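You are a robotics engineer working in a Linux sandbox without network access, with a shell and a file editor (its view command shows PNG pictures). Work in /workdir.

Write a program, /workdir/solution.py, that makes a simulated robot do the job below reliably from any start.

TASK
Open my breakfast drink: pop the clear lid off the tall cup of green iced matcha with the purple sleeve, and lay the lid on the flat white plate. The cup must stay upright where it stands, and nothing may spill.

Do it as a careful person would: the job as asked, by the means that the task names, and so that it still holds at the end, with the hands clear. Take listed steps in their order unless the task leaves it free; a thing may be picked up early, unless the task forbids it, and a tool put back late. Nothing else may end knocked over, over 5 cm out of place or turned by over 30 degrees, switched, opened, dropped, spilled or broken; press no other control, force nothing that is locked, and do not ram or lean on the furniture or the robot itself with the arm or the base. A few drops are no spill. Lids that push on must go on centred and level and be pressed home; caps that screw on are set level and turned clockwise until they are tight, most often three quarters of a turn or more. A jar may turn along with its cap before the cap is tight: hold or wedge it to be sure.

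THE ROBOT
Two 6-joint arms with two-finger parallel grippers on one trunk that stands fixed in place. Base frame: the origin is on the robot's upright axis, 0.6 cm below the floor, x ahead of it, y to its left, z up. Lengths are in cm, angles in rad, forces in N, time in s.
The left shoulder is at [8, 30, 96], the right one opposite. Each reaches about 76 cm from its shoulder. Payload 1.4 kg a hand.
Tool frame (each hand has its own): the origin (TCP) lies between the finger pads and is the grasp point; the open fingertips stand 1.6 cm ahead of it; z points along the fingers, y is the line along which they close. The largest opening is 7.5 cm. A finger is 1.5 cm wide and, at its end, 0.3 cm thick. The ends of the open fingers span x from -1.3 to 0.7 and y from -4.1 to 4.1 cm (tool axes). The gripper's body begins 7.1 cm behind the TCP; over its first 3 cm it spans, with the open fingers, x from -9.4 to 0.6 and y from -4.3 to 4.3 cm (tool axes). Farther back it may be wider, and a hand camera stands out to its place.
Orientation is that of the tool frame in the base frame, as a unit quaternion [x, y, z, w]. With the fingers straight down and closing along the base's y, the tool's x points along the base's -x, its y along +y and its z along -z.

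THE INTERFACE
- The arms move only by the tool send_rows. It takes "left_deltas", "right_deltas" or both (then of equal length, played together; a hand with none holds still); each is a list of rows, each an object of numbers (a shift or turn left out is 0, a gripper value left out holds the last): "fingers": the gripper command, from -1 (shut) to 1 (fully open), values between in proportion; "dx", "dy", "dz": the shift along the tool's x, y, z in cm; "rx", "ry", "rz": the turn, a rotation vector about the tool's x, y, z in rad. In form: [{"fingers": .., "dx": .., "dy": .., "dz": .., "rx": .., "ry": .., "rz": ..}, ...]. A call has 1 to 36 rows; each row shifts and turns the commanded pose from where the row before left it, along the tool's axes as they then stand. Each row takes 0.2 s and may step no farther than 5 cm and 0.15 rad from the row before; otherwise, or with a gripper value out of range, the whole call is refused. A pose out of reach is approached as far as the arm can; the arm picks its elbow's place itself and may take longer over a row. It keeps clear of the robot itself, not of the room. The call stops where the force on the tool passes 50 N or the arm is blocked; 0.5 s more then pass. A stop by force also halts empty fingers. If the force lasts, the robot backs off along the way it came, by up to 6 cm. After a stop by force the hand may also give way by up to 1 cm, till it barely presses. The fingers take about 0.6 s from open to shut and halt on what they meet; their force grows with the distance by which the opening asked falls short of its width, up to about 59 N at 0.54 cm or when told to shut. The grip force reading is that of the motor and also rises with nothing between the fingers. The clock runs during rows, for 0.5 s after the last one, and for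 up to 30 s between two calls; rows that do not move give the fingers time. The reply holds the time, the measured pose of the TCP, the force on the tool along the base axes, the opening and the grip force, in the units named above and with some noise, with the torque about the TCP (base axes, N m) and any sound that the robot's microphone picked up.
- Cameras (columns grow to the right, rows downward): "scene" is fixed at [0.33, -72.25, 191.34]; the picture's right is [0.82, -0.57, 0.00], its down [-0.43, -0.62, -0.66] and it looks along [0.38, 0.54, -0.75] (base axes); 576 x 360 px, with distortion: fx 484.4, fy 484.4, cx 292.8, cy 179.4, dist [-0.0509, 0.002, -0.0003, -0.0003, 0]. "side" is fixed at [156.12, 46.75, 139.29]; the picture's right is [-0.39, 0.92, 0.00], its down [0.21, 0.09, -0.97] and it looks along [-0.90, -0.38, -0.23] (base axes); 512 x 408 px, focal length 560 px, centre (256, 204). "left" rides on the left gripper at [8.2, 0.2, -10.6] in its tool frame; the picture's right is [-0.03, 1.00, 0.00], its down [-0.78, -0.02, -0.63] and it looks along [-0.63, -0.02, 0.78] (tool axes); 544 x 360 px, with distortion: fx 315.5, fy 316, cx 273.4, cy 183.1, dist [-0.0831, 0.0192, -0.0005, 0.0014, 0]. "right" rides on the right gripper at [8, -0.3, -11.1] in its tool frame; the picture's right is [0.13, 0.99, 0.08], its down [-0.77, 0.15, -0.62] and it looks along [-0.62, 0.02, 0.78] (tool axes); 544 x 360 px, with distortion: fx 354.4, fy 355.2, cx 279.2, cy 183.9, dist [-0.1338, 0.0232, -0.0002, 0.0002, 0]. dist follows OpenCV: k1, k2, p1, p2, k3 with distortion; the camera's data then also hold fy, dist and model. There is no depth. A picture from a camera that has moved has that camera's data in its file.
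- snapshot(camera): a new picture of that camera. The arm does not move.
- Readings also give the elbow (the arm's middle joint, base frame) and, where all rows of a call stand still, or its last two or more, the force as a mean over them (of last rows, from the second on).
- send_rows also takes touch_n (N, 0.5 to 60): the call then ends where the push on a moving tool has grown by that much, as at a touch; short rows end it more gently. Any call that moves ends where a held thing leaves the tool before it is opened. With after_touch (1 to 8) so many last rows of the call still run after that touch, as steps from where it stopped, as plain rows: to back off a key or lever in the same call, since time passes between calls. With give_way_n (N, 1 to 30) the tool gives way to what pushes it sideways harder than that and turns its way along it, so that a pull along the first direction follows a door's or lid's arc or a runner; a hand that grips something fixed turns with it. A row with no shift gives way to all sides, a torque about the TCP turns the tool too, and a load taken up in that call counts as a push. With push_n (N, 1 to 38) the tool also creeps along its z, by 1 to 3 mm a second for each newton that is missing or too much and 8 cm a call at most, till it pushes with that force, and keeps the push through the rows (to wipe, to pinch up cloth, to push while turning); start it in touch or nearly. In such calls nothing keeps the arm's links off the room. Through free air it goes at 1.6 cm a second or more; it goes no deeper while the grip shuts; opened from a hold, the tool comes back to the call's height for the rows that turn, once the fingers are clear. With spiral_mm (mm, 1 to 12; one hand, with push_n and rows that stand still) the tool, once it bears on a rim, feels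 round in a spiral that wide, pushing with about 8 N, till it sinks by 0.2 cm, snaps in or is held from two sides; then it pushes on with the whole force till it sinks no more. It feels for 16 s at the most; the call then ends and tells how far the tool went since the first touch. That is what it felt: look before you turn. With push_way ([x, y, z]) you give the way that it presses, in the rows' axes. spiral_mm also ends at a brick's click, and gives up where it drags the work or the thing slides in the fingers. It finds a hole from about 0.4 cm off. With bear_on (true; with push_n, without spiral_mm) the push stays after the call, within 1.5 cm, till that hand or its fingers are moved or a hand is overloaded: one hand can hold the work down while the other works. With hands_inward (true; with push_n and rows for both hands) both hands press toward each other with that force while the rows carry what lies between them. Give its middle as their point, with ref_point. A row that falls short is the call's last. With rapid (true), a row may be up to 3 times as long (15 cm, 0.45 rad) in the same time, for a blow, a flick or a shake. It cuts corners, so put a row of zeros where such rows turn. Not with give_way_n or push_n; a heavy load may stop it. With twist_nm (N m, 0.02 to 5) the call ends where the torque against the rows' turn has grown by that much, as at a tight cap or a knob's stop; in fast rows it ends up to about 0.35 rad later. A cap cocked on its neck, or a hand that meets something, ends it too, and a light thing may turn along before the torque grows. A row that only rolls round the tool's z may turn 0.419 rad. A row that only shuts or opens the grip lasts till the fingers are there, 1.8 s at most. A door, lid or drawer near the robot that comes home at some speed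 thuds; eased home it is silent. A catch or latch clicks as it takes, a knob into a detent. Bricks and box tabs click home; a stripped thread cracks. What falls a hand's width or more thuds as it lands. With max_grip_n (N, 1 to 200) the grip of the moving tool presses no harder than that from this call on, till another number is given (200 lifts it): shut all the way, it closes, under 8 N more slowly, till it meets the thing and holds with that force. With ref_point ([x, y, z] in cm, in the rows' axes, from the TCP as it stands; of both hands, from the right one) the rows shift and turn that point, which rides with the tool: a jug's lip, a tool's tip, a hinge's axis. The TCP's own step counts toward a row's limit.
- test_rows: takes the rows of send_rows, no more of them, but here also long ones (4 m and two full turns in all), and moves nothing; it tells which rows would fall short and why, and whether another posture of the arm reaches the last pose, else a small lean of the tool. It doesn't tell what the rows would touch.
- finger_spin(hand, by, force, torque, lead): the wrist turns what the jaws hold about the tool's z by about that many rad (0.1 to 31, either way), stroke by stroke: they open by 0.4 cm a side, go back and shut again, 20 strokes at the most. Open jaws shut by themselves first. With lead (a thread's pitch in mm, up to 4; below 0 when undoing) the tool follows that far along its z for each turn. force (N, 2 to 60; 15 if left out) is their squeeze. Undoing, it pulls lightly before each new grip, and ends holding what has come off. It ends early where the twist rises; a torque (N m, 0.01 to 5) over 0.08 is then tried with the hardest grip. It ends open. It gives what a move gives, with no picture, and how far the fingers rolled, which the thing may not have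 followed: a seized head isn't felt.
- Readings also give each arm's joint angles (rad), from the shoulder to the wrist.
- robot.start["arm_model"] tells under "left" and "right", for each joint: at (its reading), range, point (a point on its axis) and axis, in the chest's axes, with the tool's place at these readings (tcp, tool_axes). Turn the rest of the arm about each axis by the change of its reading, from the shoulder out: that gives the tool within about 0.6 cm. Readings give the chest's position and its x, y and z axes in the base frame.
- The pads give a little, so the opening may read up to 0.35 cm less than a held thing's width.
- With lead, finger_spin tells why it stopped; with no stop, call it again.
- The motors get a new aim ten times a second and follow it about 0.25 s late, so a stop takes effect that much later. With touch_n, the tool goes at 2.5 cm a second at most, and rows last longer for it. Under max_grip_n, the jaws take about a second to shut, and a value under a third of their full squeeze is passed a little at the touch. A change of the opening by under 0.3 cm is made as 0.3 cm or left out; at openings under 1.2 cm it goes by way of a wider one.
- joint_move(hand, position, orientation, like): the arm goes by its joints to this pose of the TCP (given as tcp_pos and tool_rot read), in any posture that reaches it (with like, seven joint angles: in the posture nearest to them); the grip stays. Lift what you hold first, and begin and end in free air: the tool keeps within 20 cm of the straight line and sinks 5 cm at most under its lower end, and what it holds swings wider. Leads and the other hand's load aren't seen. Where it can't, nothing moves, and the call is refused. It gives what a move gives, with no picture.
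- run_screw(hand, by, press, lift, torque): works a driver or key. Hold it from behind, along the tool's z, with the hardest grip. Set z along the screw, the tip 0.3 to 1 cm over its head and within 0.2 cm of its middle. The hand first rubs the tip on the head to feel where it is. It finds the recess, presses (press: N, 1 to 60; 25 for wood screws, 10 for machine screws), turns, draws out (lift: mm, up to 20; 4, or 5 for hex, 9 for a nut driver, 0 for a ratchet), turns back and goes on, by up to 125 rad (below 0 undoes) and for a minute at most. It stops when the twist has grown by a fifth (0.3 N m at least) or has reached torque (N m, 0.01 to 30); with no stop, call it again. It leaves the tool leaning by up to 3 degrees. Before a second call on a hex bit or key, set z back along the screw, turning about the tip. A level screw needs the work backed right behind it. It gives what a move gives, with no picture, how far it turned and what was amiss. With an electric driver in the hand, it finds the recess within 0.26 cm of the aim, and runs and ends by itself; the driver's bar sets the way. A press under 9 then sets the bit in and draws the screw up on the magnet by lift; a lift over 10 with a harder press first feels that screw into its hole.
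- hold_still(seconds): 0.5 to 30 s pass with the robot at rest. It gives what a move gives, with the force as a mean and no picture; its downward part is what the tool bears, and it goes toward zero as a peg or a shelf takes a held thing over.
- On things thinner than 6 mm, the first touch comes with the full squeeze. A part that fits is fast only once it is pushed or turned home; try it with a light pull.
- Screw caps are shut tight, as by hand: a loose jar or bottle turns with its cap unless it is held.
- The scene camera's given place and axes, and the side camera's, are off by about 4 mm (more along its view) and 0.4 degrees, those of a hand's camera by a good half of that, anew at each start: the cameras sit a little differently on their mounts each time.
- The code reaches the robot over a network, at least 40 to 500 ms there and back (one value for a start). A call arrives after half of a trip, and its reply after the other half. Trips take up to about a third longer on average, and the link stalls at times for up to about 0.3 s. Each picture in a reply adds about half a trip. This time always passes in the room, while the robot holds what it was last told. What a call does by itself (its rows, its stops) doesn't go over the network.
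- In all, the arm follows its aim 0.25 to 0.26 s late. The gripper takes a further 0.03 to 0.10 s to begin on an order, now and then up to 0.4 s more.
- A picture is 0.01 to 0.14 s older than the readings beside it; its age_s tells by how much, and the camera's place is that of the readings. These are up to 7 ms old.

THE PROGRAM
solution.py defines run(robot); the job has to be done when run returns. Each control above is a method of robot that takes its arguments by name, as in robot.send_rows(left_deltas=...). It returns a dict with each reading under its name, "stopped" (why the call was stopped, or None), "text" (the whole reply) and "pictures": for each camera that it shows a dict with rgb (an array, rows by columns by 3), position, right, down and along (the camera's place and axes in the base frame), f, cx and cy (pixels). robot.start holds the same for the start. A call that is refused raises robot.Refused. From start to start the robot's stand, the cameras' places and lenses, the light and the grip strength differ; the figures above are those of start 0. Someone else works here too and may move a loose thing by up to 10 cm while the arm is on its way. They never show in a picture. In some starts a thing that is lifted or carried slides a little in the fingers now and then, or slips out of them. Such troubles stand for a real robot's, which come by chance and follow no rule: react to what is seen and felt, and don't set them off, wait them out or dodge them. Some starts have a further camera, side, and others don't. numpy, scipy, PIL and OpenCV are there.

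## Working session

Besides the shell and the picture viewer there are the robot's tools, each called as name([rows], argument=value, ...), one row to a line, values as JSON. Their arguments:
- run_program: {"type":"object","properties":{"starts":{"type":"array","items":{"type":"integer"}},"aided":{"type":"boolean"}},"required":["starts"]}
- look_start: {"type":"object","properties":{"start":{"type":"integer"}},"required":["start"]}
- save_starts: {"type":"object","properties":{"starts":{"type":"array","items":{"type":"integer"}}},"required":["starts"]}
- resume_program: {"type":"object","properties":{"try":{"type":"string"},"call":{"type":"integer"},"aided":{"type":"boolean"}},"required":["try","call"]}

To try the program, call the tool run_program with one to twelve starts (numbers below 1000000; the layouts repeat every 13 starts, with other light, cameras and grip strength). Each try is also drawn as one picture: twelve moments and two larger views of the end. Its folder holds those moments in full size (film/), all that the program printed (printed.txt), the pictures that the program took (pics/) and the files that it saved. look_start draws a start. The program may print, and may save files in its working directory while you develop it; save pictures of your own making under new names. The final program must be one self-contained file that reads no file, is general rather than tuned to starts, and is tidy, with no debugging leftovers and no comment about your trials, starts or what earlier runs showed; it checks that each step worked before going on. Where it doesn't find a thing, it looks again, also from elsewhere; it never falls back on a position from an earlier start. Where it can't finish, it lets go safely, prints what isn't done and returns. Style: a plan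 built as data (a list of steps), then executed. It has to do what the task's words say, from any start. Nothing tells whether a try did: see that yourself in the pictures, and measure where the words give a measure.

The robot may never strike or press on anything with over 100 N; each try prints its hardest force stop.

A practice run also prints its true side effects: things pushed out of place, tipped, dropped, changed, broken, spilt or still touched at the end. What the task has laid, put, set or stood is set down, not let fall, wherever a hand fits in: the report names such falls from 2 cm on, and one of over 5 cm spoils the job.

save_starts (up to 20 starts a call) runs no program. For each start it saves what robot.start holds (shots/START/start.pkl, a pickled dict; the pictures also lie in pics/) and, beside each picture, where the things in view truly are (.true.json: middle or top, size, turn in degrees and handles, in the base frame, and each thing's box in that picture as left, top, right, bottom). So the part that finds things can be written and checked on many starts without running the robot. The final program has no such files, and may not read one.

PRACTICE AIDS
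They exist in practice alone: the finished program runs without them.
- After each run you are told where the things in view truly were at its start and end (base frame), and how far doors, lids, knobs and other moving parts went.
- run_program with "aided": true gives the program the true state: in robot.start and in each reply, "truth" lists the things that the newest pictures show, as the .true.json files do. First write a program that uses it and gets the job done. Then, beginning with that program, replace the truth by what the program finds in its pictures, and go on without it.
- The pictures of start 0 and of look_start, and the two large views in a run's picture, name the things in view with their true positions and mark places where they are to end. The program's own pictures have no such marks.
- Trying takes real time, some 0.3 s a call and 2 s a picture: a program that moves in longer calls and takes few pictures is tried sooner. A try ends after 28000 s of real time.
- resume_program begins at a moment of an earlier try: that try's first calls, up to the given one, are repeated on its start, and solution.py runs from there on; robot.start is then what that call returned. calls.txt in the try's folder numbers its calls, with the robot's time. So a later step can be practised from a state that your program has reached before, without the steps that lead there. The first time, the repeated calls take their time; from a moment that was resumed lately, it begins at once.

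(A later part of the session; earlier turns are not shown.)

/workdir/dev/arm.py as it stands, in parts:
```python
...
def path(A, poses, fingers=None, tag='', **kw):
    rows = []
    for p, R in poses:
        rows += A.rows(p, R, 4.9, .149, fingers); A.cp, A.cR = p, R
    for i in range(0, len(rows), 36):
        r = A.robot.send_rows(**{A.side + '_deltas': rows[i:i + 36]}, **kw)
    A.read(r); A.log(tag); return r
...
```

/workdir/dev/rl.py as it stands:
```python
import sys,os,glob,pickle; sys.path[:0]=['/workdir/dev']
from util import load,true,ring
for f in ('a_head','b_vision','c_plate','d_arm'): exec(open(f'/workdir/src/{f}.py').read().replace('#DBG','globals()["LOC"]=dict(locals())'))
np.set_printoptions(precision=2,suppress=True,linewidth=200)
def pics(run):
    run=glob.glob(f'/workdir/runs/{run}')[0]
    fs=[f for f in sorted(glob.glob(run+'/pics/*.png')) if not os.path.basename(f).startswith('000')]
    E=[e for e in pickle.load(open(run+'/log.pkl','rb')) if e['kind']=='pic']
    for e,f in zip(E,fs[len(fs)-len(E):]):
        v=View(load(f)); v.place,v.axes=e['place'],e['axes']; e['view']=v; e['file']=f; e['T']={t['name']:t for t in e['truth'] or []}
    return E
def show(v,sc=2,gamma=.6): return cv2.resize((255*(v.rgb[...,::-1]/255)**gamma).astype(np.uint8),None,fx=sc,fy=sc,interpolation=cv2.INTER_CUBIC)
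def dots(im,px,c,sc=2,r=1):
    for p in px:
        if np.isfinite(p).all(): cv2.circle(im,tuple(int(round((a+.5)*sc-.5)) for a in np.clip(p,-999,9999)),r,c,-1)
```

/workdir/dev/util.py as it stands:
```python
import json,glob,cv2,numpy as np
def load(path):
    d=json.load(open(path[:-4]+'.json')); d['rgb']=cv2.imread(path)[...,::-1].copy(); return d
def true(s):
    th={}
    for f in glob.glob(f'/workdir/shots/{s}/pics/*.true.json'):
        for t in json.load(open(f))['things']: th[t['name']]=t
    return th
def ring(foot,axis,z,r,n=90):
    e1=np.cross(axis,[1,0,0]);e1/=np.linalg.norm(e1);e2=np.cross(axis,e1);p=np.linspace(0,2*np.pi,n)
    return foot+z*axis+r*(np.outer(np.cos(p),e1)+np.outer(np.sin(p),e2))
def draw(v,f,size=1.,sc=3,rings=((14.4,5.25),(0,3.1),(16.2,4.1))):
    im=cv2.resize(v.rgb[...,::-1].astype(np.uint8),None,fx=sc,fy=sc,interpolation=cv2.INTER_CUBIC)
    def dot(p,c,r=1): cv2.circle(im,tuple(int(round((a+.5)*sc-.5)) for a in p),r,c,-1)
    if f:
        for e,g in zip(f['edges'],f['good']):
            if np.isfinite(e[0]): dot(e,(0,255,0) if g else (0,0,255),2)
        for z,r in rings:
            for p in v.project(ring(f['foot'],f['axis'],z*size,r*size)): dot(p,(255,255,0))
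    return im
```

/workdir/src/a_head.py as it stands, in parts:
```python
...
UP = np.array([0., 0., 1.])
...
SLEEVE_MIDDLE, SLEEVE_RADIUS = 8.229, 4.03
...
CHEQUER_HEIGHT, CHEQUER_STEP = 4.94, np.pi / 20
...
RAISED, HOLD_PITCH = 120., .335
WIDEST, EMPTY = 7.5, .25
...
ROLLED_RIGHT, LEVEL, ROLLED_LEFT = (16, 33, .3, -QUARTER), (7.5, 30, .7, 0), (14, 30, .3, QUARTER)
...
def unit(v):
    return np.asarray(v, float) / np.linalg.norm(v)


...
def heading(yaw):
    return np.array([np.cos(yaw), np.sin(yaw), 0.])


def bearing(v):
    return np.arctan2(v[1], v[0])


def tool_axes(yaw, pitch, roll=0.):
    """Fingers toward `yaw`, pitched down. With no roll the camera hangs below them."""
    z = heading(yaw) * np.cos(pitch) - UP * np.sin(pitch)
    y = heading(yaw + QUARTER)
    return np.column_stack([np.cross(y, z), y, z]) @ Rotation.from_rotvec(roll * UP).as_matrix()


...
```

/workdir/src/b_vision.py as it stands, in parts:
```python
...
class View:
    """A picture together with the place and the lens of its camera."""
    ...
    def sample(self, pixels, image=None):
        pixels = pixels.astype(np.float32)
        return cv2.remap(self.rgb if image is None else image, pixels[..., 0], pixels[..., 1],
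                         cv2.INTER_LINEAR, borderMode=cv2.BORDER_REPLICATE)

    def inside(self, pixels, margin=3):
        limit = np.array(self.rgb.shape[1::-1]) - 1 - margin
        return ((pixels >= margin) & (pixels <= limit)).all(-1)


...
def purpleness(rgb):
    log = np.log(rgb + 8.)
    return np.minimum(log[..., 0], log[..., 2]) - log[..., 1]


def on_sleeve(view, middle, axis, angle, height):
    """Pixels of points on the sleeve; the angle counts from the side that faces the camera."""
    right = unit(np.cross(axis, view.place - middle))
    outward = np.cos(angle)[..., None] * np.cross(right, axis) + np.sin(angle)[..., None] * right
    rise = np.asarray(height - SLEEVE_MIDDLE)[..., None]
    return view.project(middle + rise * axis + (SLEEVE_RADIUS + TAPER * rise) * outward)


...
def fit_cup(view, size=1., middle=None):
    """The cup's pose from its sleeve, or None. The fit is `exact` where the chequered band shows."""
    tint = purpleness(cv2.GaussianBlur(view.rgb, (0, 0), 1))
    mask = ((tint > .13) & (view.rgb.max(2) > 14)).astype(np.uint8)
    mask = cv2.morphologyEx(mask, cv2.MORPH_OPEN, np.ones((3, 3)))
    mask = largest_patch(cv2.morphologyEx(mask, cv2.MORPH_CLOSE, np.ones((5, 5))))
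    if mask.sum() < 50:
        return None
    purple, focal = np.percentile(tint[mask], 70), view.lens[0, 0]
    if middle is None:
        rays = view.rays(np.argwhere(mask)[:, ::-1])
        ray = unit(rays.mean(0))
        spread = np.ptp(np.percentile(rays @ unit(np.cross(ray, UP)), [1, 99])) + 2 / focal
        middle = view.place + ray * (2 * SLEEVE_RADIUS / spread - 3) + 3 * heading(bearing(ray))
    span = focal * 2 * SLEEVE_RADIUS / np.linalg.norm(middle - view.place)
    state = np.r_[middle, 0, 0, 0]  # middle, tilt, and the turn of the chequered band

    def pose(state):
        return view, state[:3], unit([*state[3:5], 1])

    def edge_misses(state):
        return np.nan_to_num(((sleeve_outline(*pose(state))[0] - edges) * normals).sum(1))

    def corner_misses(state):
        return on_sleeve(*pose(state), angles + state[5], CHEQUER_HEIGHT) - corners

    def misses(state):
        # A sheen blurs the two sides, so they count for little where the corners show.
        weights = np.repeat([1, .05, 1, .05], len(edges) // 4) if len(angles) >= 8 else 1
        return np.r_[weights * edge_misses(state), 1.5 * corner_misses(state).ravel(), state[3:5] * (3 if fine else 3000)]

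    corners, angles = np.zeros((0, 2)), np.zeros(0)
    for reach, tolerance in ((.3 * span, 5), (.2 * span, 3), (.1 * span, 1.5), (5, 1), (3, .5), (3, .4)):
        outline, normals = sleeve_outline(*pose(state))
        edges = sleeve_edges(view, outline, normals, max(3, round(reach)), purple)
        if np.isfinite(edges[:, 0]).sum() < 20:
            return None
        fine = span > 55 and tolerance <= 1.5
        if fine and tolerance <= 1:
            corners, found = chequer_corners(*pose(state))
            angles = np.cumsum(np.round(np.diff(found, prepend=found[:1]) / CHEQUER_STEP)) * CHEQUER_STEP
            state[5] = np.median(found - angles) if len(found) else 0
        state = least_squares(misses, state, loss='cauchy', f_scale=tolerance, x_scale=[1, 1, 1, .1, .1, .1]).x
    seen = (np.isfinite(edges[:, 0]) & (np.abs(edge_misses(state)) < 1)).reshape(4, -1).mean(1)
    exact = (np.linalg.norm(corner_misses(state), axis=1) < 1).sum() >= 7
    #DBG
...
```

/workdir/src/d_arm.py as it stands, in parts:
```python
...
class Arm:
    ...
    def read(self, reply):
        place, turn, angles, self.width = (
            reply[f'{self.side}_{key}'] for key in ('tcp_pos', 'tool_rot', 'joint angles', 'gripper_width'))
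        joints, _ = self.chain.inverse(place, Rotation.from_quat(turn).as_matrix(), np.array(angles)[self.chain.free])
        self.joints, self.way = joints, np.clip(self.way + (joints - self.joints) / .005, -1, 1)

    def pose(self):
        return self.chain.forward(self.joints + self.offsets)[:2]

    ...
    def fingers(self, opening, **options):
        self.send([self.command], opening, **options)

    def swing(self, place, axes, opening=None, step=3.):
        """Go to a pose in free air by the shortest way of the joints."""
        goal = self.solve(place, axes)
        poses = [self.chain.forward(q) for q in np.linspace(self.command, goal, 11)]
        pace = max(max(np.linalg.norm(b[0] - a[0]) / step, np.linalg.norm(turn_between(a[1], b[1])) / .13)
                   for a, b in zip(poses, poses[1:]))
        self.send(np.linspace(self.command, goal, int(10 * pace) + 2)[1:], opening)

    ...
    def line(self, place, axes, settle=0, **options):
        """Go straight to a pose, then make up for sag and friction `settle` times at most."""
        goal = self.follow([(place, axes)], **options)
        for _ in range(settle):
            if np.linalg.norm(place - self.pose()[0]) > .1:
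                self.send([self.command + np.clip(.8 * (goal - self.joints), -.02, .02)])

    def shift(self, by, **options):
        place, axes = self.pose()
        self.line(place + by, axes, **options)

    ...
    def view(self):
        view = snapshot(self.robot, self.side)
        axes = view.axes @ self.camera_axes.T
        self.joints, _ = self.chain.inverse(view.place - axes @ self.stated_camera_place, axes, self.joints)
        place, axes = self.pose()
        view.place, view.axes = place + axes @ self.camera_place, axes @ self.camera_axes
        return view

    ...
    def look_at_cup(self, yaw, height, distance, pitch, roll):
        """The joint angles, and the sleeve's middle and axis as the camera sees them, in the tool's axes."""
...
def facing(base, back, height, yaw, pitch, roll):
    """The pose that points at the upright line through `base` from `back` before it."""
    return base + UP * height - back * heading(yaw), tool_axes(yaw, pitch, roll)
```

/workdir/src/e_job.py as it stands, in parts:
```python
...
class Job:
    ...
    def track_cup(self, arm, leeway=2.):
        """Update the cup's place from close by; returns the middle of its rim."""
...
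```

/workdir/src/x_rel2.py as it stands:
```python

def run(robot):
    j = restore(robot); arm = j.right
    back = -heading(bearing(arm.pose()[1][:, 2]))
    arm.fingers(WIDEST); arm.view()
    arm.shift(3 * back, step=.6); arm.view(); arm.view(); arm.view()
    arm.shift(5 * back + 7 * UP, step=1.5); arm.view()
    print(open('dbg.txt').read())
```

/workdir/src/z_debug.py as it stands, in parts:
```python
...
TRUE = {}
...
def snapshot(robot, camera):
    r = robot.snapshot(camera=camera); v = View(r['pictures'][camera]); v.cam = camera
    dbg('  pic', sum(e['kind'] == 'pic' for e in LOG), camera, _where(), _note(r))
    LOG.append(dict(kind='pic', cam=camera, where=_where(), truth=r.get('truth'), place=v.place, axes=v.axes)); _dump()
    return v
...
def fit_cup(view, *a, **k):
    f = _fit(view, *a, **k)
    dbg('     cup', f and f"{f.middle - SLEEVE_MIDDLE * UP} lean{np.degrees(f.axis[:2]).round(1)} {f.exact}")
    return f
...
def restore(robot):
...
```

resume_program(try="024_start2011", call=80, aided=true)

```text
start 2011: the program ran to its end; ended at 150 s after 8 calls; force stops 0; side effects: none; picture: runs/027_start2011/film.png
truly, at the start (base frame, cm): iced matcha cup middle [62.1, -0.2, 101.1], turned 96.0 degrees; side plate middle [52.1, 24.5, 94.4], turned 96.0 degrees; spoon middle [45.8, 11.8, 73.9], turned -174.0 degrees; spoon middle [46.4, 6.4, 73.9], turned -174.0 degrees; cereal bowl middle [64.2, -48.1, 96.6], turned 74.0 degrees; cutlery drawer middle [49.5, 3.0, 75.5], slid to 6.71 (shut 0.0, open 39.0); spoon middle [47.0, 1.1, 73.9], turned -174.0 degrees; sip lid middle [62.2, -0.2, 109.1], turned 96.0 degrees
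truly, at the end (base frame, cm): iced matcha cup middle [62.1, -0.2, 101.1], turned 92.0 degrees; sip lid middle [52.1, 24.6, 94.9], turned 124.0 degrees; side plate middle [52.1, 24.5, 94.4], turned 96.0 degrees; pudding lid middle [74.8, -24.6, 100.8], turned 111.0 degrees; chia pudding cup middle [74.8, -24.6, 97.1], turned 111.0 degrees; glass vase middle [83.7, -8.7, 104.9], turned 43.0 degrees; cutlery drawer middle [49.5, 3.0, 75.5], slid to 6.71 (shut 0.0, open 39.0); fork middle [48.3, -10.6, 74.0], turned -173.0 degrees; fork middle [47.9, -6.7, 74.0], turned -173.0 degrees; fork middle [48.7, -14.4, 74.0], turned -173.0 degrees; cutlery tray middle [47.2, -0.8, 74.3], turned 96.0 degrees; spoon middle [47.0, 1.1, 73.9], turned -174.0 degrees; spoon middle [45.8, 11.8, 73.9], turned -174.0 degrees; spoon middle [46.4, 6.4, 73.9], turned -174.0 degrees; paper straw middle [77.5, 20.0, 93.6], turned 177.0 degrees; teaspoon middle [91.7, -18.9, 94.1], turned -164.0 degrees
truly, parts that move: cutlery drawer slides from 0 (shut) to 390 (open) mm: 67.1 at the start, 67.1 to 67.1 on the way, 67.1 at the end
142.1 r  p[60.14 -2.72 99.68] e[-0.05 -0.14  0.39] pit20 F[-4. -2.  0.] w7.51 g0.0 
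  pic 0 right  cup[62.2,0.0,101.1]t1 lid[52.1,24.6,94.9]t0 pl[52.1,24.5,94.4]t0
144.9 r  p[58.36 -4.91 98.84] e[ 0.01  0.27 -0.4 ] pit20 F[6. 2. 1.] w7.51 g0.1 
  pic 1 right  cup[62.1,-0.2,101.1]t0 lid[52.1,24.6,94.9]t0 pl[52.1,24.5,94.4]t0
  pic 2 right  cup[62.0,-0.2,101.1]t0 lid[52.1,24.6,94.9]t0 pl[52.1,24.5,94.4]t0
  pic 3 right  cup[62.0,-0.2,101.1]t0 lid[52.1,24.6,94.9]t0 pl[52.1,24.5,94.4]t0
149.1 r  p[ 55.23  -8.93 105.66] e[ 0.19  0.16 -0.41] pit20 F[3. 1. 0.] w7.51 g0.0 
  pic 4 right  cup[62.0,-0.2,101.1]t0 lid[52.1,24.6,94.9]t0 pl[52.1,24.5,94.4]t0
```

```bash
cd /workdir/src; sed -i 's/arm.fingers(WIDEST); arm.view()/arm.fingers(WIDEST)/' x_rel2.py; ./mk "e_job.py x_rel2.py" 024_start2011
```

```text
(no output)
```

resume_program(try="024_start2011", call=80, aided=true)

```text
start 2011: the program ran to its end; ended at 150 s after 7 calls; force stops 0; side effects: spilled 6 ml or g; drink was pushed out of place; something was spilt; picture: runs/028_start2011/film.png
truly, at the start (base frame, cm): iced matcha cup middle [62.1, -0.2, 101.1], turned 96.0 degrees; side plate middle [52.1, 24.5, 94.4], turned 96.0 degrees; spoon middle [45.8, 11.8, 73.9], turned -174.0 degrees; spoon middle [46.4, 6.4, 73.9], turned -174.0 degrees; cereal bowl middle [64.2, -48.1, 96.6], turned 74.0 degrees; cutlery drawer middle [49.5, 3.0, 75.5], slid to 6.71 (shut 0.0, open 39.0); spoon middle [47.0, 1.1, 73.9], turned -174.0 degrees; sip lid middle [62.2, -0.2, 109.1], turned 96.0 degrees
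truly, at the end (base frame, cm): iced matcha cup middle [62.4, 2.2, 101.1], turned -6.0 degrees; sip lid middle [52.1, 24.6, 94.9], turned 124.0 degrees; side plate middle [52.1, 24.5, 94.4], turned 96.0 degrees; pudding lid middle [74.8, -24.6, 100.8], turned 111.0 degrees; chia pudding cup middle [74.8, -24.6, 97.1], turned 111.0 degrees; glass vase middle [83.7, -8.7, 104.9], turned 43.0 degrees; cutlery drawer middle [49.5, 3.0, 75.5], slid to 6.71 (shut 0.0, open 39.0); fork middle [48.3, -10.6, 74.0], turned -173.0 degrees; fork middle [48.7, -14.4, 74.0], turned -173.0 degrees; cutlery tray middle [47.2, -0.8, 74.3], turned 96.0 degrees; spoon middle [47.0, 1.1, 73.9], turned -174.0 degrees; spoon middle [45.8, 11.8, 73.9], turned -174.0 degrees; paper straw middle [77.5, 20.0, 93.6], turned 177.0 degrees; teaspoon middle [91.7, -18.9, 94.1], turned -164.0 degrees; cereal bowl middle [64.2, -48.1, 96.6], turned 74.0 degrees
truly, parts that move: cutlery drawer slides from 0 (shut) to 390 (open) mm: 67.1 at the start, 67.1 to 67.1 on the way, 67.1 at the end
142.2 r  p[60.1  -2.73 99.69] e[-0.09 -0.15  0.4 ] pit20 F[-4. -2. -0.] w7.51 g0.1 
144.4 r  p[58.45 -4.9  98.88] e[ 0.08  0.26 -0.38] pit20 F[6. 4. 0.] w7.51 g0.0 
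  pic 0 right  cup[61.7,0.7,101.1]t0 lid[52.1,24.6,94.9]t0 pl[52.1,24.5,94.4]t0
  pic 1 right  cup[62.0,1.6,101.1]t0 lid[52.1,24.6,94.9]t0 pl[52.1,24.5,94.4]t0
  pic 2 right  cup[62.4,2.2,101.1]t0 lid[52.1,24.6,94.9]t0 pl[52.1,24.5,94.4]t0
148.7 r  p[ 55.22  -8.87 105.61] e[ 0.18  0.19 -0.48] pit20 F[ 4.  2. -0.] w7.51 g0.0 
  pic 3 right  cup[62.4,2.2,101.1]t0 lid[52.1,24.6,94.9]t0 pl[52.1,24.5,94.4]t0
```

```bash
cd /workdir/src; cat > x_rel3.py <<'EOF'

def run(robot):
    for _ in range(6): snapshot(robot,'right')
    print(open('dbg.txt').read())
EOF
./mk "e_job.py x_rel3.py"
```

```text
(no output)
```

resume_program(try="024_start2011", call=82, aided=true)

```text
start 2011: the program ran to its end; ended at 149 s after 6 calls; force stops 0; side effects: drink was pushed out of place; something was spilt; drink was moved or tipped; picture: runs/029_start2011/film.png
truly, at the start (base frame, cm): iced matcha cup middle [62.1, -0.2, 101.1], turned 96.0 degrees; side plate middle [52.1, 24.5, 94.4], turned 96.0 degrees; spoon middle [45.8, 11.8, 73.9], turned -174.0 degrees; spoon middle [46.4, 6.4, 73.9], turned -174.0 degrees; cereal bowl middle [64.2, -48.1, 96.6], turned 74.0 degrees; cutlery drawer middle [49.5, 3.0, 75.5], slid to 6.71 (shut 0.0, open 39.0); spoon middle [47.0, 1.1, 73.9], turned -174.0 degrees; sip lid middle [62.2, -0.2, 109.1], turned 96.0 degrees
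truly, at the end (base frame, cm): iced matcha cup middle [61.5, 4.3, 101.1], turned -61.0 degrees; sip lid middle [52.1, 24.6, 94.9], turned 124.0 degrees; side plate middle [52.1, 24.5, 94.4], turned 96.0 degrees; cutlery drawer middle [49.5, 3.0, 75.5], slid to 6.71 (shut 0.0, open 39.0); glass vase middle [83.7, -8.7, 104.9], turned 43.0 degrees; chia pudding cup middle [74.8, -24.6, 97.1], turned 111.0 degrees; pudding lid middle [74.8, -24.6, 100.8], turned 111.0 degrees; cutlery tray middle [47.2, -0.8, 74.3], turned 96.0 degrees; fork middle [48.3, -10.6, 74.0], turned -173.0 degrees; fork middle [48.7, -14.4, 74.0], turned -173.0 degrees; spoon middle [46.4, 6.4, 73.9], turned -174.0 degrees; paper straw middle [77.5, 20.0, 93.6], turned 177.0 degrees; spoon middle [45.8, 11.8, 73.9], turned -174.0 degrees; teaspoon middle [91.7, -18.9, 94.1], turned -164.0 degrees; cereal bowl middle [64.2, -48.1, 96.6], turned 74.0 degrees; strawberry middle [95.5, -29.6, 95.7], turned 145.0 degrees
truly, parts that move: cutlery drawer slides from 0 (shut) to 390 (open) mm: 67.1 at the start, 67.1 to 67.1 on the way, 67.1 at the end
  pic 0 right  cup[61.6,2.1,101.1]t0 lid[52.1,24.6,94.9]t0 pl[52.1,24.5,94.4]t0
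  pic 1 right  cup[61.5,3.1,101.1]t0 lid[52.1,24.6,94.9]t0 pl[52.1,24.5,94.4]t0
  pic 2 right  cup[61.5,4.0,101.1]t0 lid[52.1,24.6,94.9]t0 pl[52.1,24.5,94.4]t0
  pic 3 right  cup[61.5,4.3,101.1]t0 lid[52.1,24.6,94.9]t0 pl[52.1,24.5,94.4]t0
  pic 4 right  cup[61.5,4.3,101.1]t0 lid[52.1,24.6,94.9]t0 pl[52.1,24.5,94.4]t0
  pic 5 right  cup[61.5,4.3,101.1]t0 lid[52.1,24.6,94.9]t0 pl[52.1,24.5,94.4]t0
```

```bash
cd /workdir/src; cat > x_rel4.py <<'EOF'

def st(arm):
    arm.view(); t = TRUE['iced matcha cup']; return np.r_[t['centre'][:2], t['yaw'] if 'yaw' in t else t['turn'], t['tilt']]
def old(j, arm, back):
    arm.fingers(WIDEST); arm.shift(3 * back, step=.6)
def slow(j, arm, back):
    arm.fingers(WIDEST); arm.shift(1.5 * back, step=.1); arm.shift(1.5 * back, step=.5)
def down(j, arm, back):
    arm.fingers(WIDEST); place, axes = arm.pose()
    arm.line(place + .5 * back - 1. * UP, axes @ Rotation.from_rotvec([0, .08, 0]).as_matrix(), step=.1); arm.shift(2.5 * back, step=.3)
def trial(j, f, deep):
    arm = j.right; back = -heading(j.hold_yaw)
    j.at_work.discard(arm); arm.look_at_cup(j.hold_yaw - .2, *LEVEL)
    yaw, pitch = j.hold_yaw, HOLD_PITCH
    height = 2 - (tool_axes(yaw, pitch) @ arm.camera_place)[2]
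    arm.swing(*facing(arm.cup, 13, 9, yaw, pitch, 0), opening=WIDEST)
    for b, level, settle in ((9, 8, 0), (5.5, height, 2), (4.2, height, 2)):
        j.track_cup(arm); arm.line(*facing(arm.cup, b, level, yaw, pitch, 0), step=.7, settle=settle)
    arm.line(*facing(arm.cup, deep, height, yaw, pitch, 0), step=.3, settle=1)
    arm.fingers(6.6, max_grip_n=5, strict=False); w = arm.width
    arm.fingers(arm.width - 1.2, max_grip_n=50); a = st(arm); z = arm.pose()[0][2]
    f(j, arm, back); dz = arm.pose()[0][2] - z
    arm.shift(5 * back + 7 * UP, step=1.5); b = st(arm)
    print(f.__name__, deep, w, 't', a[3], 'moved', (b - a)[:3], f'dz{dz:.1f}')
def run(robot):
    j = restore(robot); arm = j.right
    back = -heading(bearing(arm.pose()[1][:, 2]))
    a = st(arm); down(j, arm, back); arm.shift(5 * back + 7 * UP, step=1.5); print('first', st(arm) - a)
    for deep in (2.6, 2.45, 2.3, 2.15):
        for f in (down, slow, old):
            trial(j, f, deep)
EOF
python3 -c "
import pickle;L=pickle.load(open('/workdir/runs/024_start2011/log.pkl','rb'));print([e for e in L if e['kind']=='pic'][-1]['truth'][0])"; ./mk "e_job.py x_rel4.py" 024_start2011
```

```text
{'name': 'iced matcha cup', 'centre': [61.5, 4.2, 101.1], 'size': [9.8, 9.5, 15.4], 'yaw': -70.0, 'tilt': 0, 'foot_top_z': [93.3, 108.8]}
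```

resume_program(try="024_start2011", call=80, aided=true)

```text
start 2011: the program ran to its end; ended at 531 s after 254 calls; force stops 0; side effects: none; picture: runs/030_start2011/film.png
truly, at the start (base frame, cm): iced matcha cup middle [62.1, -0.2, 101.1], turned 96.0 degrees; side plate middle [52.1, 24.5, 94.4], turned 96.0 degrees; spoon middle [45.8, 11.8, 73.9], turned -174.0 degrees; spoon middle [46.4, 6.4, 73.9], turned -174.0 degrees; cereal bowl middle [64.2, -48.1, 96.6], turned 74.0 degrees; cutlery drawer middle [49.5, 3.0, 75.5], slid to 6.71 (shut 0.0, open 39.0); spoon middle [47.0, 1.1, 73.9], turned -174.0 degrees; sip lid middle [62.2, -0.2, 109.1], turned 96.0 degrees
truly, at the end (base frame, cm): iced matcha cup middle [62.0, -0.1, 101.1], turned 91.0 degrees; sip lid middle [52.1, 24.6, 94.9], turned 124.0 degrees; side plate middle [52.1, 24.5, 94.4], turned 96.0 degrees; pudding lid middle [74.8, -24.6, 100.8], turned 111.0 degrees; chia pudding cup middle [74.8, -24.6, 97.1], turned 111.0 degrees; glass vase middle [83.7, -8.7, 104.9], turned 43.0 degrees; cutlery drawer middle [49.5, 3.0, 75.5], slid to 6.71 (shut 0.0, open 39.0); fork middle [48.3, -10.6, 74.0], turned -173.0 degrees; cutlery tray middle [47.2, -0.8, 74.3], turned 96.0 degrees; fork middle [48.7, -14.4, 74.0], turned -173.0 degrees; spoon middle [45.8, 11.8, 73.9], turned -174.0 degrees; paper straw middle [77.5, 20.0, 93.6], turned 177.0 degrees; teaspoon middle [91.7, -18.9, 94.1], turned -164.0 degrees; cereal bowl middle [64.2, -48.1, 96.6], turned 74.0 degrees
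truly, parts that move: cutlery drawer slides from 0 (shut) to 390 (open) mm: 67.1 at the start, 67.1 to 67.1 on the way, 67.1 at the end
first [-0.2  0.   1.  -1. ]
down 2.6 7.11 t 0.0 moved [0. 0. 0.] dz-1.9
slow 2.6 7.14 t 0.0 moved [0. 0. 0.] dz-0.7
old 2.6 7.17 t 0.0 moved [ 0.  0. -1.] dz-0.9
down 2.45 7.28 t 0.0 moved [0. 0. 0.] dz-2.2
slow 2.45 7.17 t 0.0 moved [0. 0. 0.] dz-0.7
old 2.45 7.31 t 0.0 moved [ 0.  -0.1 -1. ] dz-0.9
down 2.3 7.28 t 0.0 moved [0. 0. 0.] dz-2.0
slow 2.3 7.31 t 0.0 moved [-0.1 -0.1 -1. ] dz-0.9
old 2.3 7.28 t 0.0 moved [-0.1  0.   0. ] dz-0.7
down 2.15 7.31 t 0.0 moved [0. 0. 0.] dz-1.9
slow 2.15 7.31 t 0.0 moved [ 0.  0. -1.] dz-0.7
old 2.15 7.28 t 0.0 moved [0. 0. 0.] dz-0.9
```

```bash
cd /workdir; cat > dev/t40.py <<'EOF'
exec(open('/workdir/dev/rl.py').read())
def info(view):
    global LOC
    LOC={}; f=fit_cup(view)
    if not LOC: return None
    st=LOC['state']; middle,axis=st[:3],unit([*st[3:5],1])
    angles, heights = np.meshgrid(np.arange(-1.15, 1.15, .004), CHEQUER_HEIGHT + np.arange(-.5, .5, .015))
    pixels = on_sleeve(view, middle, axis, angles, heights)
    band = np.log(view.sample(pixels)[..., 0] + 8)
    q = np.sign(np.arange(-14., 15)) / 14
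    s = (np.abs(cv2.sepFilter2D(band, -1, q, q)) * view.inside(pixels, 5)).max(0)
    pk,_=find_peaks(s,distance=25)
    return f and f.exact, round(float(LOC['purple']),2), round(LOC['span']), np.median(view.rgb[LOC['mask']],0), round(float(s.max()),2), np.round(np.median(s[pk]),2) if len(pk) else 0
for run in sys.argv[1:]:
    for i,e in enumerate(pics(run)[:26]):
        if 'sight' in e['where'] or 'track' in e['where']: print(run,i,e['cam'],info(e['view']))
EOF
python3 dev/t40.py 024_start2008 024_start2011; python3 dev/zoom.py 2>&1 | head -3; cat dev/zoom.py
```

```text
024_start2008 4 left (np.True_, 0.32, 79, array([27., 17., 26.], dtype=float32), 1.32, np.float32(1.12))
024_start2008 5 left (np.True_, 0.31, 86, array([30., 19., 28.], dtype=float32), 1.47, np.float32(1.16))
024_start2008 6 left (np.True_, 0.32, 80, array([33., 22., 31.], dtype=float32), 1.34, np.float32(1.06))
024_start2008 8 right (None, 0.18, 55, array([62., 40., 50.], dtype=float32), 1.22, np.float32(0.81))
024_start2008 9 right (np.False_, 0.18, 46, array([61., 40., 49.], dtype=float32), 0.86, np.float32(0.64))
024_start2008 10 right (np.True_, 0.18, 60, array([60., 39., 48.], dtype=float32), 1.24, np.float32(1.1))
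024_start2008 11 right (np.False_, 0.16, 39, array([56., 37., 44.], dtype=float32), 1.24, np.float32(1.03))
024_start2008 12 right (np.False_, 0.16, 36, array([62., 41., 49.], dtype=float32), 1.01, np.float32(0.83))
024_start2008 13 right (np.False_, 0.16, 43, array([53., 34., 41.], dtype=float32), 1.36, np.float32(1.18))
024_start2008 16 left (np.True_, 0.33, 72, array([27., 16., 25.], dtype=float32), 1.23, np.float32(1.06))
024_start2008 17 left (np.True_, 0.32, 86, array([25., 15., 23.], dtype=float32), 1.47, np.float32(1.16))
024_start2008 18 left (np.True_, 0.32, 80, array([31., 20., 29.], dtype=float32), 1.2, np.float32(1.06))
024_start2008 20 right (np.True_, 0.18, 55, array([62., 40., 50.], dtype=float32), 1.12, np.float32(0.93))
024_start2008 21 right (np.False_, 0.16, 39, array([52., 33., 40.], dtype=float32), 1.21, np.float32(1.11))
024_start2008 22 right (np.False_, 0.16, 37, array([61., 40., 48.], dtype=float32), 1.12, np.float32(0.8))
024_start2008 23 right (np.False_, 0.16, 50, array([55., 36., 43.], dtype=float32), 1.28, np.float32(1.17))
024_start2011 4 left (np.True_, 0.3, 71, array([29., 19., 28.], dtype=float32), 1.37, np.float32(1.17))
024_start2011 5 left (np.True_, 0.28, 87, array([29., 20., 29.], dtype=float32), 1.46, np.float32(0.71))
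024_start2011 6 left (np.True_, 0.28, 84, array([34., 24., 33.], dtype=float32), 1.41, np.float32(1.14))
024_start2011 8 right (np.True_, 0.3, 73, array([43., 30., 50.], dtype=float32), 1.09, np.float32(0.87))
024_start2011 9 right (np.True_, 0.3, 83, array([37., 26., 42.], dtype=float32), 1.3, np.float32(1.08))
024_start2011 10 right (np.True_, 0.3, 89, array([39., 27., 45.], dtype=float32), 1.47, np.float32(1.22))
024_start2011 11 right (np.True_, 0.29, 98, array([44., 32., 52.], dtype=float32), 1.7, np.float32(1.36))
024_start2011 12 right (np.True_, 0.29, 111, array([36., 26., 41.], dtype=float32), 1.77, np.float32(1.54))
024_start2011 13 right (np.True_, 0.26, 130, array([22., 16., 24.], dtype=float32), 1.73, np.float32(1.55))
024_start2011 14 left (np.True_, 0.28, 77, array([32., 22., 31.], dtype=float32), 1.4, np.float32(1.09))
024_start2011 15 left (np.True_, 0.28, 120, array([33., 24., 33.], dtype=float32), 1.86, np.float32(1.61))
Traceback (most recent call last):
  File "/workdir/dev/zoom.py", line 3, in <module>
    x0,y0,x1,y1=map(int,sys.argv[1:5]);sc=float(sys.argv[5])
import sys,glob,cv2,numpy as np
# zoom.py x0 y0 x1 y1 scale files
x0,y0,x1,y1=map(int,sys.argv[1:5]);sc=float(sys.argv[5])
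g=lambda i:(255*(i/255.)**.7).astype(np.uint8)
cv2.imwrite('/workdir/v/a.png',np.hstack([cv2.resize(g(cv2.imread(f))[y0:y1,x0:x1],None,fx=sc,fy=sc,interpolation=cv2.INTER_CUBIC) for f in sys.argv[6:]]))
```

save_starts(starts=[500,501,502,503,504,505,506,507,508,509,510,511,512,513,514,515,516,517,518,519])

```text
shots/500: start.pkl, pics/000_scene.true.json, pics/000_right.true.json, pics/000_left.true.json, pics/000_side.true.json
shots/501: start.pkl, pics/000_scene.true.json, pics/000_right.true.json, pics/000_left.true.json, pics/000_side.true.json
shots/502: start.pkl, pics/000_scene.true.json, pics/000_right.true.json, pics/000_left.true.json, pics/000_side.true.json
shots/503: start.pkl, pics/000_scene.true.json, pics/000_right.true.json, pics/000_left.true.json, pics/000_side.true.json
shots/504: start.pkl, pics/000_scene.true.json, pics/000_right.true.json, pics/000_left.true.json, pics/000_side.true.json
shots/505: start.pkl, pics/000_scene.true.json, pics/000_right.true.json, pics/000_left.true.json, pics/000_side.true.json
shots/506: start.pkl, pics/000_scene.true.json, pics/000_right.true.json, pics/000_left.true.json, pics/000_side.true.json
shots/507: start.pkl, pics/000_scene.true.json, pics/000_right.true.json, pics/000_left.true.json, pics/000_side.true.json
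shots/508: start.pkl, pics/000_scene.true.json, pics/000_right.true.json, pics/000_left.true.json, pics/000_side.true.json
shots/509: start.pkl, pics/000_scene.true.json, pics/000_right.true.json, pics/000_left.true.json, pics/000_side.true.json
shots/510: start.pkl, pics/000_scene.true.json, pics/000_right.true.json, pics/000_left.true.json, pics/000_side.true.json
shots/511: start.pkl, pics/000_scene.true.json, pics/000_right.true.json, pics/000_left.true.json, pics/000_side.true.json
shots/512: start.pkl, pics/000_scene.true.json, pics/000_right.true.json, pics/000_left.true.json, pics/000_side.true.json
shots/513: start.pkl, pics/000_scene.true.json, pics/000_right.true.json, pics/000_left.true.json, pics/000_side.true.json
shots/514: start.pkl, pics/000_scene.true.json, pics/000_right.true.json, pics/000_left.true.json, pics/000_side.true.json
shots/515: start.pkl, pics/000_scene.true.json, pics/000_right.true.json, pics/000_left.true.json, pics/000_side.true.json
shots/516: start.pkl, pics/000_scene.true.json, pics/000_right.true.json, pics/000_left.true.json, pics/000_side.true.json
shots/517: start.pkl, pics/000_scene.true.json, pics/000_right.true.json, pics/000_left.true.json, pics/000_side.true.json
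shots/518: start.pkl, pics/000_scene.true.json, pics/000_right.true.json, pics/000_left.true.json, pics/000_side.true.json
shots/519: start.pkl, pics/000_scene.true.json, pics/000_right.true.json, pics/000_left.true.json, pics/000_side.true.json
```

save_starts(starts=[520,521,522,523,524,525,526,527,528,529,530,531,532,533,534,535,536,537,538,539])

```text
shots/520: start.pkl, pics/000_scene.true.json, pics/000_right.true.json, pics/000_left.true.json, pics/000_side.true.json
shots/521: start.pkl, pics/000_scene.true.json, pics/000_right.true.json, pics/000_left.true.json, pics/000_side.true.json
shots/522: start.pkl, pics/000_scene.true.json, pics/000_right.true.json, pics/000_left.true.json, pics/000_side.true.json
shots/523: start.pkl, pics/000_scene.true.json, pics/000_right.true.json, pics/000_left.true.json, pics/000_side.true.json
shots/524: start.pkl, pics/000_scene.true.json, pics/000_right.true.json, pics/000_left.true.json, pics/000_side.true.json
shots/525: start.pkl, pics/000_scene.true.json, pics/000_right.true.json, pics/000_left.true.json, pics/000_side.true.json
shots/526: start.pkl, pics/000_scene.true.json, pics/000_right.true.json, pics/000_left.true.json, pics/000_side.true.json
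shots/527: start.pkl, pics/000_scene.true.json, pics/000_right.true.json, pics/000_left.true.json, pics/000_side.true.json
shots/528: start.pkl, pics/000_scene.true.json, pics/000_right.true.json, pics/000_left.true.json, pics/000_side.true.json
shots/529: start.pkl, pics/000_scene.true.json, pics/000_right.true.json, pics/000_left.true.json, pics/000_side.true.json
shots/530: start.pkl, pics/000_scene.true.json, pics/000_right.true.json, pics/000_left.true.json, pics/000_side.true.json
shots/531: start.pkl, pics/000_scene.true.json, pics/000_right.true.json, pics/000_left.true.json, pics/000_side.true.json
shots/532: start.pkl, pics/000_scene.true.json, pics/000_right.true.json, pics/000_left.true.json, pics/000_side.true.json
shots/533: start.pkl, pics/000_scene.true.json, pics/000_right.true.json, pics/000_left.true.json, pics/000_side.true.json
shots/534: start.pkl, pics/000_scene.true.json, pics/000_right.true.json, pics/000_left.true.json, pics/000_side.true.json
shots/535: start.pkl, pics/000_scene.true.json, pics/000_right.true.json, pics/000_left.true.json, pics/000_side.true.json
shots/536: start.pkl, pics/000_scene.true.json, pics/000_right.true.json, pics/000_left.true.json, pics/000_side.true.json
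shots/537: start.pkl, pics/000_scene.true.json, pics/000_right.true.json, pics/000_left.true.json, pics/000_side.true.json
shots/538: start.pkl, pics/000_scene.true.json, pics/000_right.true.json, pics/000_left.true.json, pics/000_side.true.json
shots/539: start.pkl, pics/000_scene.true.json, pics/000_right.true.json, pics/000_left.true.json, pics/000_side.true.json
```

```bash
cd /workdir; cat dev/util.py; ls shots | wc -l; ls shots/500 shots/500/pics
```

```text
import json,glob,cv2,numpy as np
def load(path):
    d=json.load(open(path[:-4]+'.json')); d['rgb']=cv2.imread(path)[...,::-1].copy(); return d
def true(s):
    th={}
    for f in glob.glob(f'/workdir/shots/{s}/pics/*.true.json'):
        for t in json.load(open(f))['things']: th[t['name']]=t
    return th
def ring(foot,axis,z,r,n=90):
    e1=np.cross(axis,[1,0,0]);e1/=np.linalg.norm(e1);e2=np.cross(axis,e1);p=np.linspace(0,2*np.pi,n)
    return foot+z*axis+r*(np.outer(np.cos(p),e1)+np.outer(np.sin(p),e2))
def draw(v,f,size=1.,sc=3,rings=((14.4,5.25),(0,3.1),(16.2,4.1))):
    im=cv2.resize(v.rgb[...,::-1].astype(np.uint8),None,fx=sc,fy=sc,interpolation=cv2.INTER_CUBIC)
    def dot(p,c,r=1): cv2.circle(im,tuple(int(round((a+.5)*sc-.5)) for a in p),r,c,-1)
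    if f:
        for e,g in zip(f['edges'],f['good']):
            if np.isfinite(e[0]): dot(e,(0,255,0) if g else (0,0,255),2)
        for z,r in rings:
            for p in v.project(ring(f['foot'],f['axis'],z*size,r*size)): dot(p,(255,255,0))
    return im
60
shots/500:
pics
start.pkl

shots/500/pics:
000_left.json
000_left.png
000_left.true.json
000_right.json
000_right.png
000_right.true.json
000_scene.json
000_scene.png
000_scene.true.json
000_side.json
000_side.png
000_side.true.json
```

```bash
cd /workdir; nproc; cat > dev/t41.py <<'EOF'
exec(open('/workdir/dev/rl.py').read())
rows=[]
for s in sorted(os.listdir('shots'),key=int):
    T=true(s)
    if 'iced matcha cup' not in T: print(s,'nocup'); continue
    c=T['iced matcha cup']; mid=np.r_[c['centre'][:2],c['foot_top_z'][0]+8.2]
    for cam in ('scene','side'):
        f=f'shots/{s}/pics/000_{cam}.png'
        if not os.path.exists(f): continue
        v=View(load(f)); p=on_sleeve(v,mid,UP,np.zeros(1),np.full(1,8.2))[0]
        if not v.inside(p,12): continue
        x,y=p.round().astype(int); L=np.log(cv2.blur(v.rgb,(7,5))+8)[y-7:y+8,x-7:x+8].reshape(-1,3)
        b=L[np.argmax(L[:,0]+L[:,2]-2*L[:,1])]
        fit=fit_cup(v); rows.append((int(s),cam,b[0]-b[1],b[2]-b[1],np.exp(b[1])-8,fit and np.linalg.norm(fit.middle-mid)))
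A=np.array([r[2:5] for r in rows]); 
print(len(A)); 
for n,x in (('mean',A[:,:2].mean(1)),('cast',(A[:,0]-A[:,1])/2),('min',A[:,:2].min(1)),('G',A[:,2])): print(n,np.percentile(x,[0,2,5,25,50,75,95,98,100]))
for r in rows:
    if r[5] is None or r[5]>8: print(r[0],r[1],np.round(r[2:5],2),r[5] and round(r[5],1))
EOF
python3 dev/t41.py
```

```text
2
120
mean [0.02 0.24 0.28 0.31 0.35 0.38 0.42 0.43 0.45]
cast [-0.08 -0.06 -0.04 -0.01  0.02  0.04  0.08  0.09  0.11]
min [-0.    0.21  0.22  0.27  0.31  0.35  0.39  0.41  0.42]
G [ 11.09  17.97  22.3   29.13  36.31  44.82  52.81  53.73 171.37]
501 scene [  0.04  -0.   171.37] None
518 scene [ 0.41  0.38 28.11] None
530 side [ 0.23  0.24 43.91] None
```

```bash
cd /workdir; python3 - <<'EOF'
import cv2,numpy as np
ims=[cv2.resize(cv2.imread(f),(576,360)) for f in ('shots/501/pics/000_scene.png','shots/518/pics/000_scene.png','shots/530/pics/000_side.png')]
cv2.imwrite('v/a.png',np.hstack(ims))
EOF
```

```text
(no output)
```

View /workdir/v/a.png

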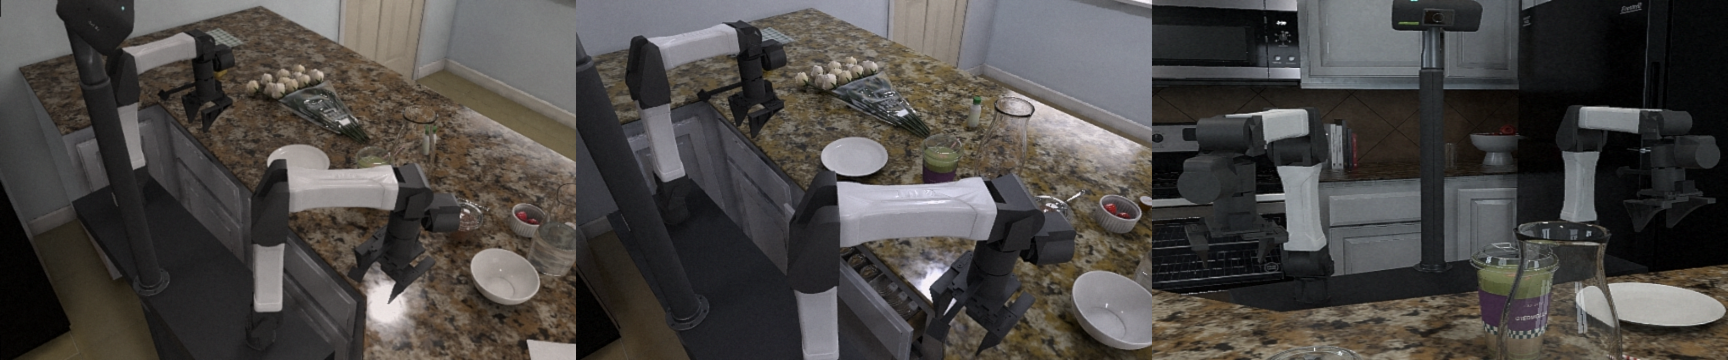

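```bash
cd /workdir; cp src/b_vision.py dev/b_old.py; python3 - <<'EOF'
s=open('src/b_vision.py').read()
s=s.replace('''    log = np.log(rgb + 8.)
    return np.minimum(log[..., 0], log[..., 2]) - log[..., 1]
''','''    """How far both red and blue stand above green, with an allowance for a warm or cold cast."""
    red, green, blue = np.moveaxis(np.log(rgb + 8.), -1, 0)
    return np.minimum((red + blue) / 2, np.minimum(red, blue) + .1) - green
''')
s=s.replace('''    mask = ((tint > .13) & (view.rgb.max(2) > 14)).astype(np.uint8)
''','''    faintest = np.clip(cv2.GaussianBlur(tint, (0, 0), 3).max() / 2, .12, .2)
    mask = ((tint > faintest) & (view.rgb.max(2) > 14)).astype(np.uint8)
''')
s=s.replace('''    span = focal * 2 * SLEEVE_RADIUS / np.linalg.norm(middle - view.place)
''','')
s=s.replace('''        return np.r_[weights * edge_misses(state), 1.5 * corner_misses(state).ravel(), state[3:5] * (3 if fine else 3000)]
''','''        lean = state[3:5] * (3 if fine else 3000)
        return np.r_[weights * edge_misses(state), 1.5 * corner_misses(state).ravel(), lean]
''')
s=s.replace('''    for reach, tolerance in ((.3 * span, 5), (.2 * span, 3), (.1 * span, 1.5), (5, 1), (3, .5), (3, .4)):
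''','''    for part, least, tolerance in ((.3, 3, 5), (.2, 3, 3), (.1, 3, 1.5), (0, 5, 1), (0, 3, .5), (0, 3, .4)):
        span = focal * 2 * SLEEVE_RADIUS / np.linalg.norm(state[:3] - view.place)
''')
s=s.replace("max(3, round(reach)), purple)","max(least, round(part * span)), purple)")
open('src/b_vision.py','w').write(s)
EOF
cat > dev/t42.py <<'EOF'
exec(open('/workdir/dev/rl.py').read())
import copy,multiprocessing as mp
cv2.setNumThreads(1)
OLD={}; exec(open('src/a_head.py').read()+open('dev/b_old.py').read(),OLD)
S=[]
for r in sorted(glob.glob('runs/02[0146]_*')):
    if r.endswith('026_start2011'): continue
    for i,e in enumerate(pics(os.path.basename(r))[:24]):
        if 'sight' in e['where'] or 'track' in e['where'] or 'check_cup' in e['where']: S.append((r[5:],i,e['where'][:9],e['view']))
def job(k):
    r,i,w,v=S[k]; rng=np.random.default_rng(k); out=[]
    base=OLD['fit_cup'](v)
    v2=copy.copy(v); c,m=rng.uniform(-.09,.09),rng.uniform(-.07,.07)
    v2.rgb=np.clip(v.rgb*np.exp(np.array([c+m,0,-c+m])*1.2).astype(np.float32),0,255)
    fs=[base,fit_cup(v),OLD['fit_cup'](v2),fit_cup(v2)]
    ex=[-1 if f is None else int(f.exact) for f in fs]
    d=[np.linalg.norm(f.middle-v.place)-np.linalg.norm(base.middle-v.place) if x==1 and ex[0]==1 else np.nan for f,x in zip(fs,ex)]
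    a=[np.degrees(np.linalg.norm(f.axis-base.axis)) if x==1 and ex[0]==1 else np.nan for f,x in zip(fs,ex)]
    return ex,d,a,(c,m)
with mp.Pool(2) as p: R=p.map(job,range(len(S)))
E=np.array([r[0] for r in R]);D=np.array([r[1] for r in R]);A=np.array([r[2] for r in R])
print(len(S),'exact',(E==1).sum(0),'none',(E==-1).sum(0)); print('dist',np.nanmean(D,0),np.nanstd(D,0),np.nanmax(np.abs(D),0),'ang',np.nanmean(A,0),np.nanmax(A,0))
for s,r in zip(S,R):
    if min(r[0][1],r[0][3])<1 or np.nanmax(np.abs(np.r_[r[1][1],r[1][3],0]))>.4: print(s[:3],r[0],np.array(r[1]),np.array(r[3]))
EOF
time OMP_NUM_THREADS=1 python3 dev/t42.py
```

```text
261 exact [246 257 233 257] none [ 7  2 24  2]
dist [ 0.   -0.01  0.01 -0.01] [0.   0.02 0.04 0.03] [0.   0.12 0.53 0.15] ang [0.   0.11 0.11 0.11] [0.   0.87 1.91 0.8 ]
('021_start101', 14, 'pinch_rim') [-1, -1, -1, -1] [nan nan nan nan] [0.08 0.05]
('021_start106', 9, 'sight_cup') [0, 0, 0, 0] [nan nan nan nan] [0.01 0.01]
('021_start109', 15, 'pinch_rim') [-1, -1, -1, -1] [nan nan nan nan] [ 0.07 -0.02]
('024_start2008', 9, 'sight_fro') [0, 0, -1, 0] [nan nan nan nan] [-0.   -0.06]
real	1m46.524s
user	3m15.838s
sys	0m0.788s
```

```bash
cd /workdir; python3 - <<'EOF'
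import json,glob,numpy as np,cv2
F=[];
for f in glob.glob('shots/*/pics/000_[lr]*t.json')+glob.glob('runs/02[13]*/pics/000_[lr]*t.json'):
    d=json.load(open(f)); im=cv2.imread(f[:-4]+'png'); F.append((d['f'],im.shape[1],im.shape[0],im.mean()))
F=np.array(F); print(len(F)); print(np.percentile(F,[0,2,10,50,90,98,100],axis=0).round())
print(json.load(open('runs/023_start2008/pics/000_right.json'))['f'])
EOF
sed -i 's/fine = span > 55/fine = span > 45/' src/b_vision.py
cat > dev/t43.py <<'EOF'
exec(open('/workdir/dev/rl.py').read())
import copy,multiprocessing as mp
cv2.setNumThreads(1)
S=[]
for r in sorted(glob.glob('runs/02[014]_*')):
    for i,e in enumerate(pics(os.path.basename(r))[:20]):
        if 'sight' in e['where'] or 'track' in e['where'] or 'check_cup' in e['where']: S.append((r[5:],i,e['where'][:9],e['view']))
def job(k):
    r,i,w,v=S[k]; rng=np.random.default_rng(k); out=[]
    base=fit_cup(v)
    if not (base and base.exact): return None
    sp=v.lens[0,0]*8.06/np.linalg.norm(base.middle-v.place)
    v2=copy.copy(v); s=rng.uniform(46,56)/sp
    v2.rgb=cv2.GaussianBlur(cv2.resize(v.rgb,None,fx=s,fy=s,interpolation=cv2.INTER_AREA),(0,0),.6); v2.lens=v.lens.copy(); v2.lens[:2]*=s; v2.lens[:2,2]+=(s-1)/2
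    v3=copy.copy(v); g=rng.uniform(.6,1.); v3.rgb=np.clip(cv2.GaussianBlur(v.rgb,(0,0),.9)*g+rng.normal(0,2,v.rgb.shape),0,255).round().astype(np.float32)
    fs=[fit_cup(v2),fit_cup(v3)]
    ex=[-1 if f is None else int(f.exact) for f in fs]
    d=[np.linalg.norm(f.middle-v.place)-np.linalg.norm(base.middle-v.place) if x==1 else np.nan for f,x in zip(fs,ex)]
    a=[np.degrees(np.linalg.norm(f.axis-base.axis)) if x==1 else np.nan for f,x in zip(fs,ex)]
    return ex,d,a,(s,g),S[k][:3]
with mp.Pool(2) as p: R=[r for r in p.map(job,range(len(S))) if r]
E=np.array([r[0] for r in R]);D=np.array([r[1] for r in R]);A=np.array([r[2] for r in R])
print(len(R),'exact',(E==1).sum(0),'none',(E==-1).sum(0)); print('dist',np.nanmean(D,0),np.nanstd(D,0),np.nanmax(np.abs(D),0),'ang',np.nanmean(A,0),np.nanmax(A,0))
for r in R:
    if min(r[0])<1 or np.nanmax(np.abs(np.r_[r[1],0]))>.5: print(r[4],r[0],np.array(r[1]),np.array(r[3]))
EOF
time OMP_NUM_THREADS=1 python3 dev/t43.py
```

```text
168
[[267. 544. 360.  47.]
 [271. 544. 360.  51.]
 [281. 544. 360.  55.]
 [311. 544. 360.  64.]
 [349. 544. 360.  74.]
 [361. 544. 360.  81.]
 [366. 544. 360.  86.]]
310.7
237 exact [228 235] none [4 1]
dist [0.07 0.11] [0.07 0.1 ] [0.3  0.55] ang [0.36 0.28] [1.6  2.61]
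('020_start0', 16, 'pinch_rim') [-1, 1] [nan 0.1] [0.41 0.8 ]
('020_start1', 15, 'pinch_rim') [-1, 1] [ nan 0.05] [0.5  0.76]
('020_start1', 16, 'pinch_rim') [-1, 1] [ nan 0.04] [0.44 0.6 ]
('020_start7', 4, 'sight_cup') [1, 0] [-0.22   nan] [0.74 0.78]
('020_start7', 14, 'pinch_rim') [1, 1] [-0.16 -0.55] [0.73 0.72]
('021_start101', 5, 'sight_cup') [0, 1] [ nan 0.18] [0.56 0.96]
('021_start101', 19, 'sight_cup') [0, 1] [nan 0.1] [0.5  0.92]
('021_start102', 13, 'hold_cup/') [1, -1] [0.03  nan] [0.37 0.69]
('021_start105', 16, 'pinch_rim') [-1, 1] [ nan 0.03] [0.39 0.64]
('021_start109', 5, 'sight_cup') [0, 1] [ nan 0.14] [0.52 0.73]
('021_start109', 9, 'sight_cup') [0, 1] [ nan 0.22] [0.63 0.83]
('024_start2011', 5, 'sight_fro') [0, 1] [ nan 0.06] [0.6  0.78]
real	1m13.621s
user	2m16.740s
sys	0m0.527s
```

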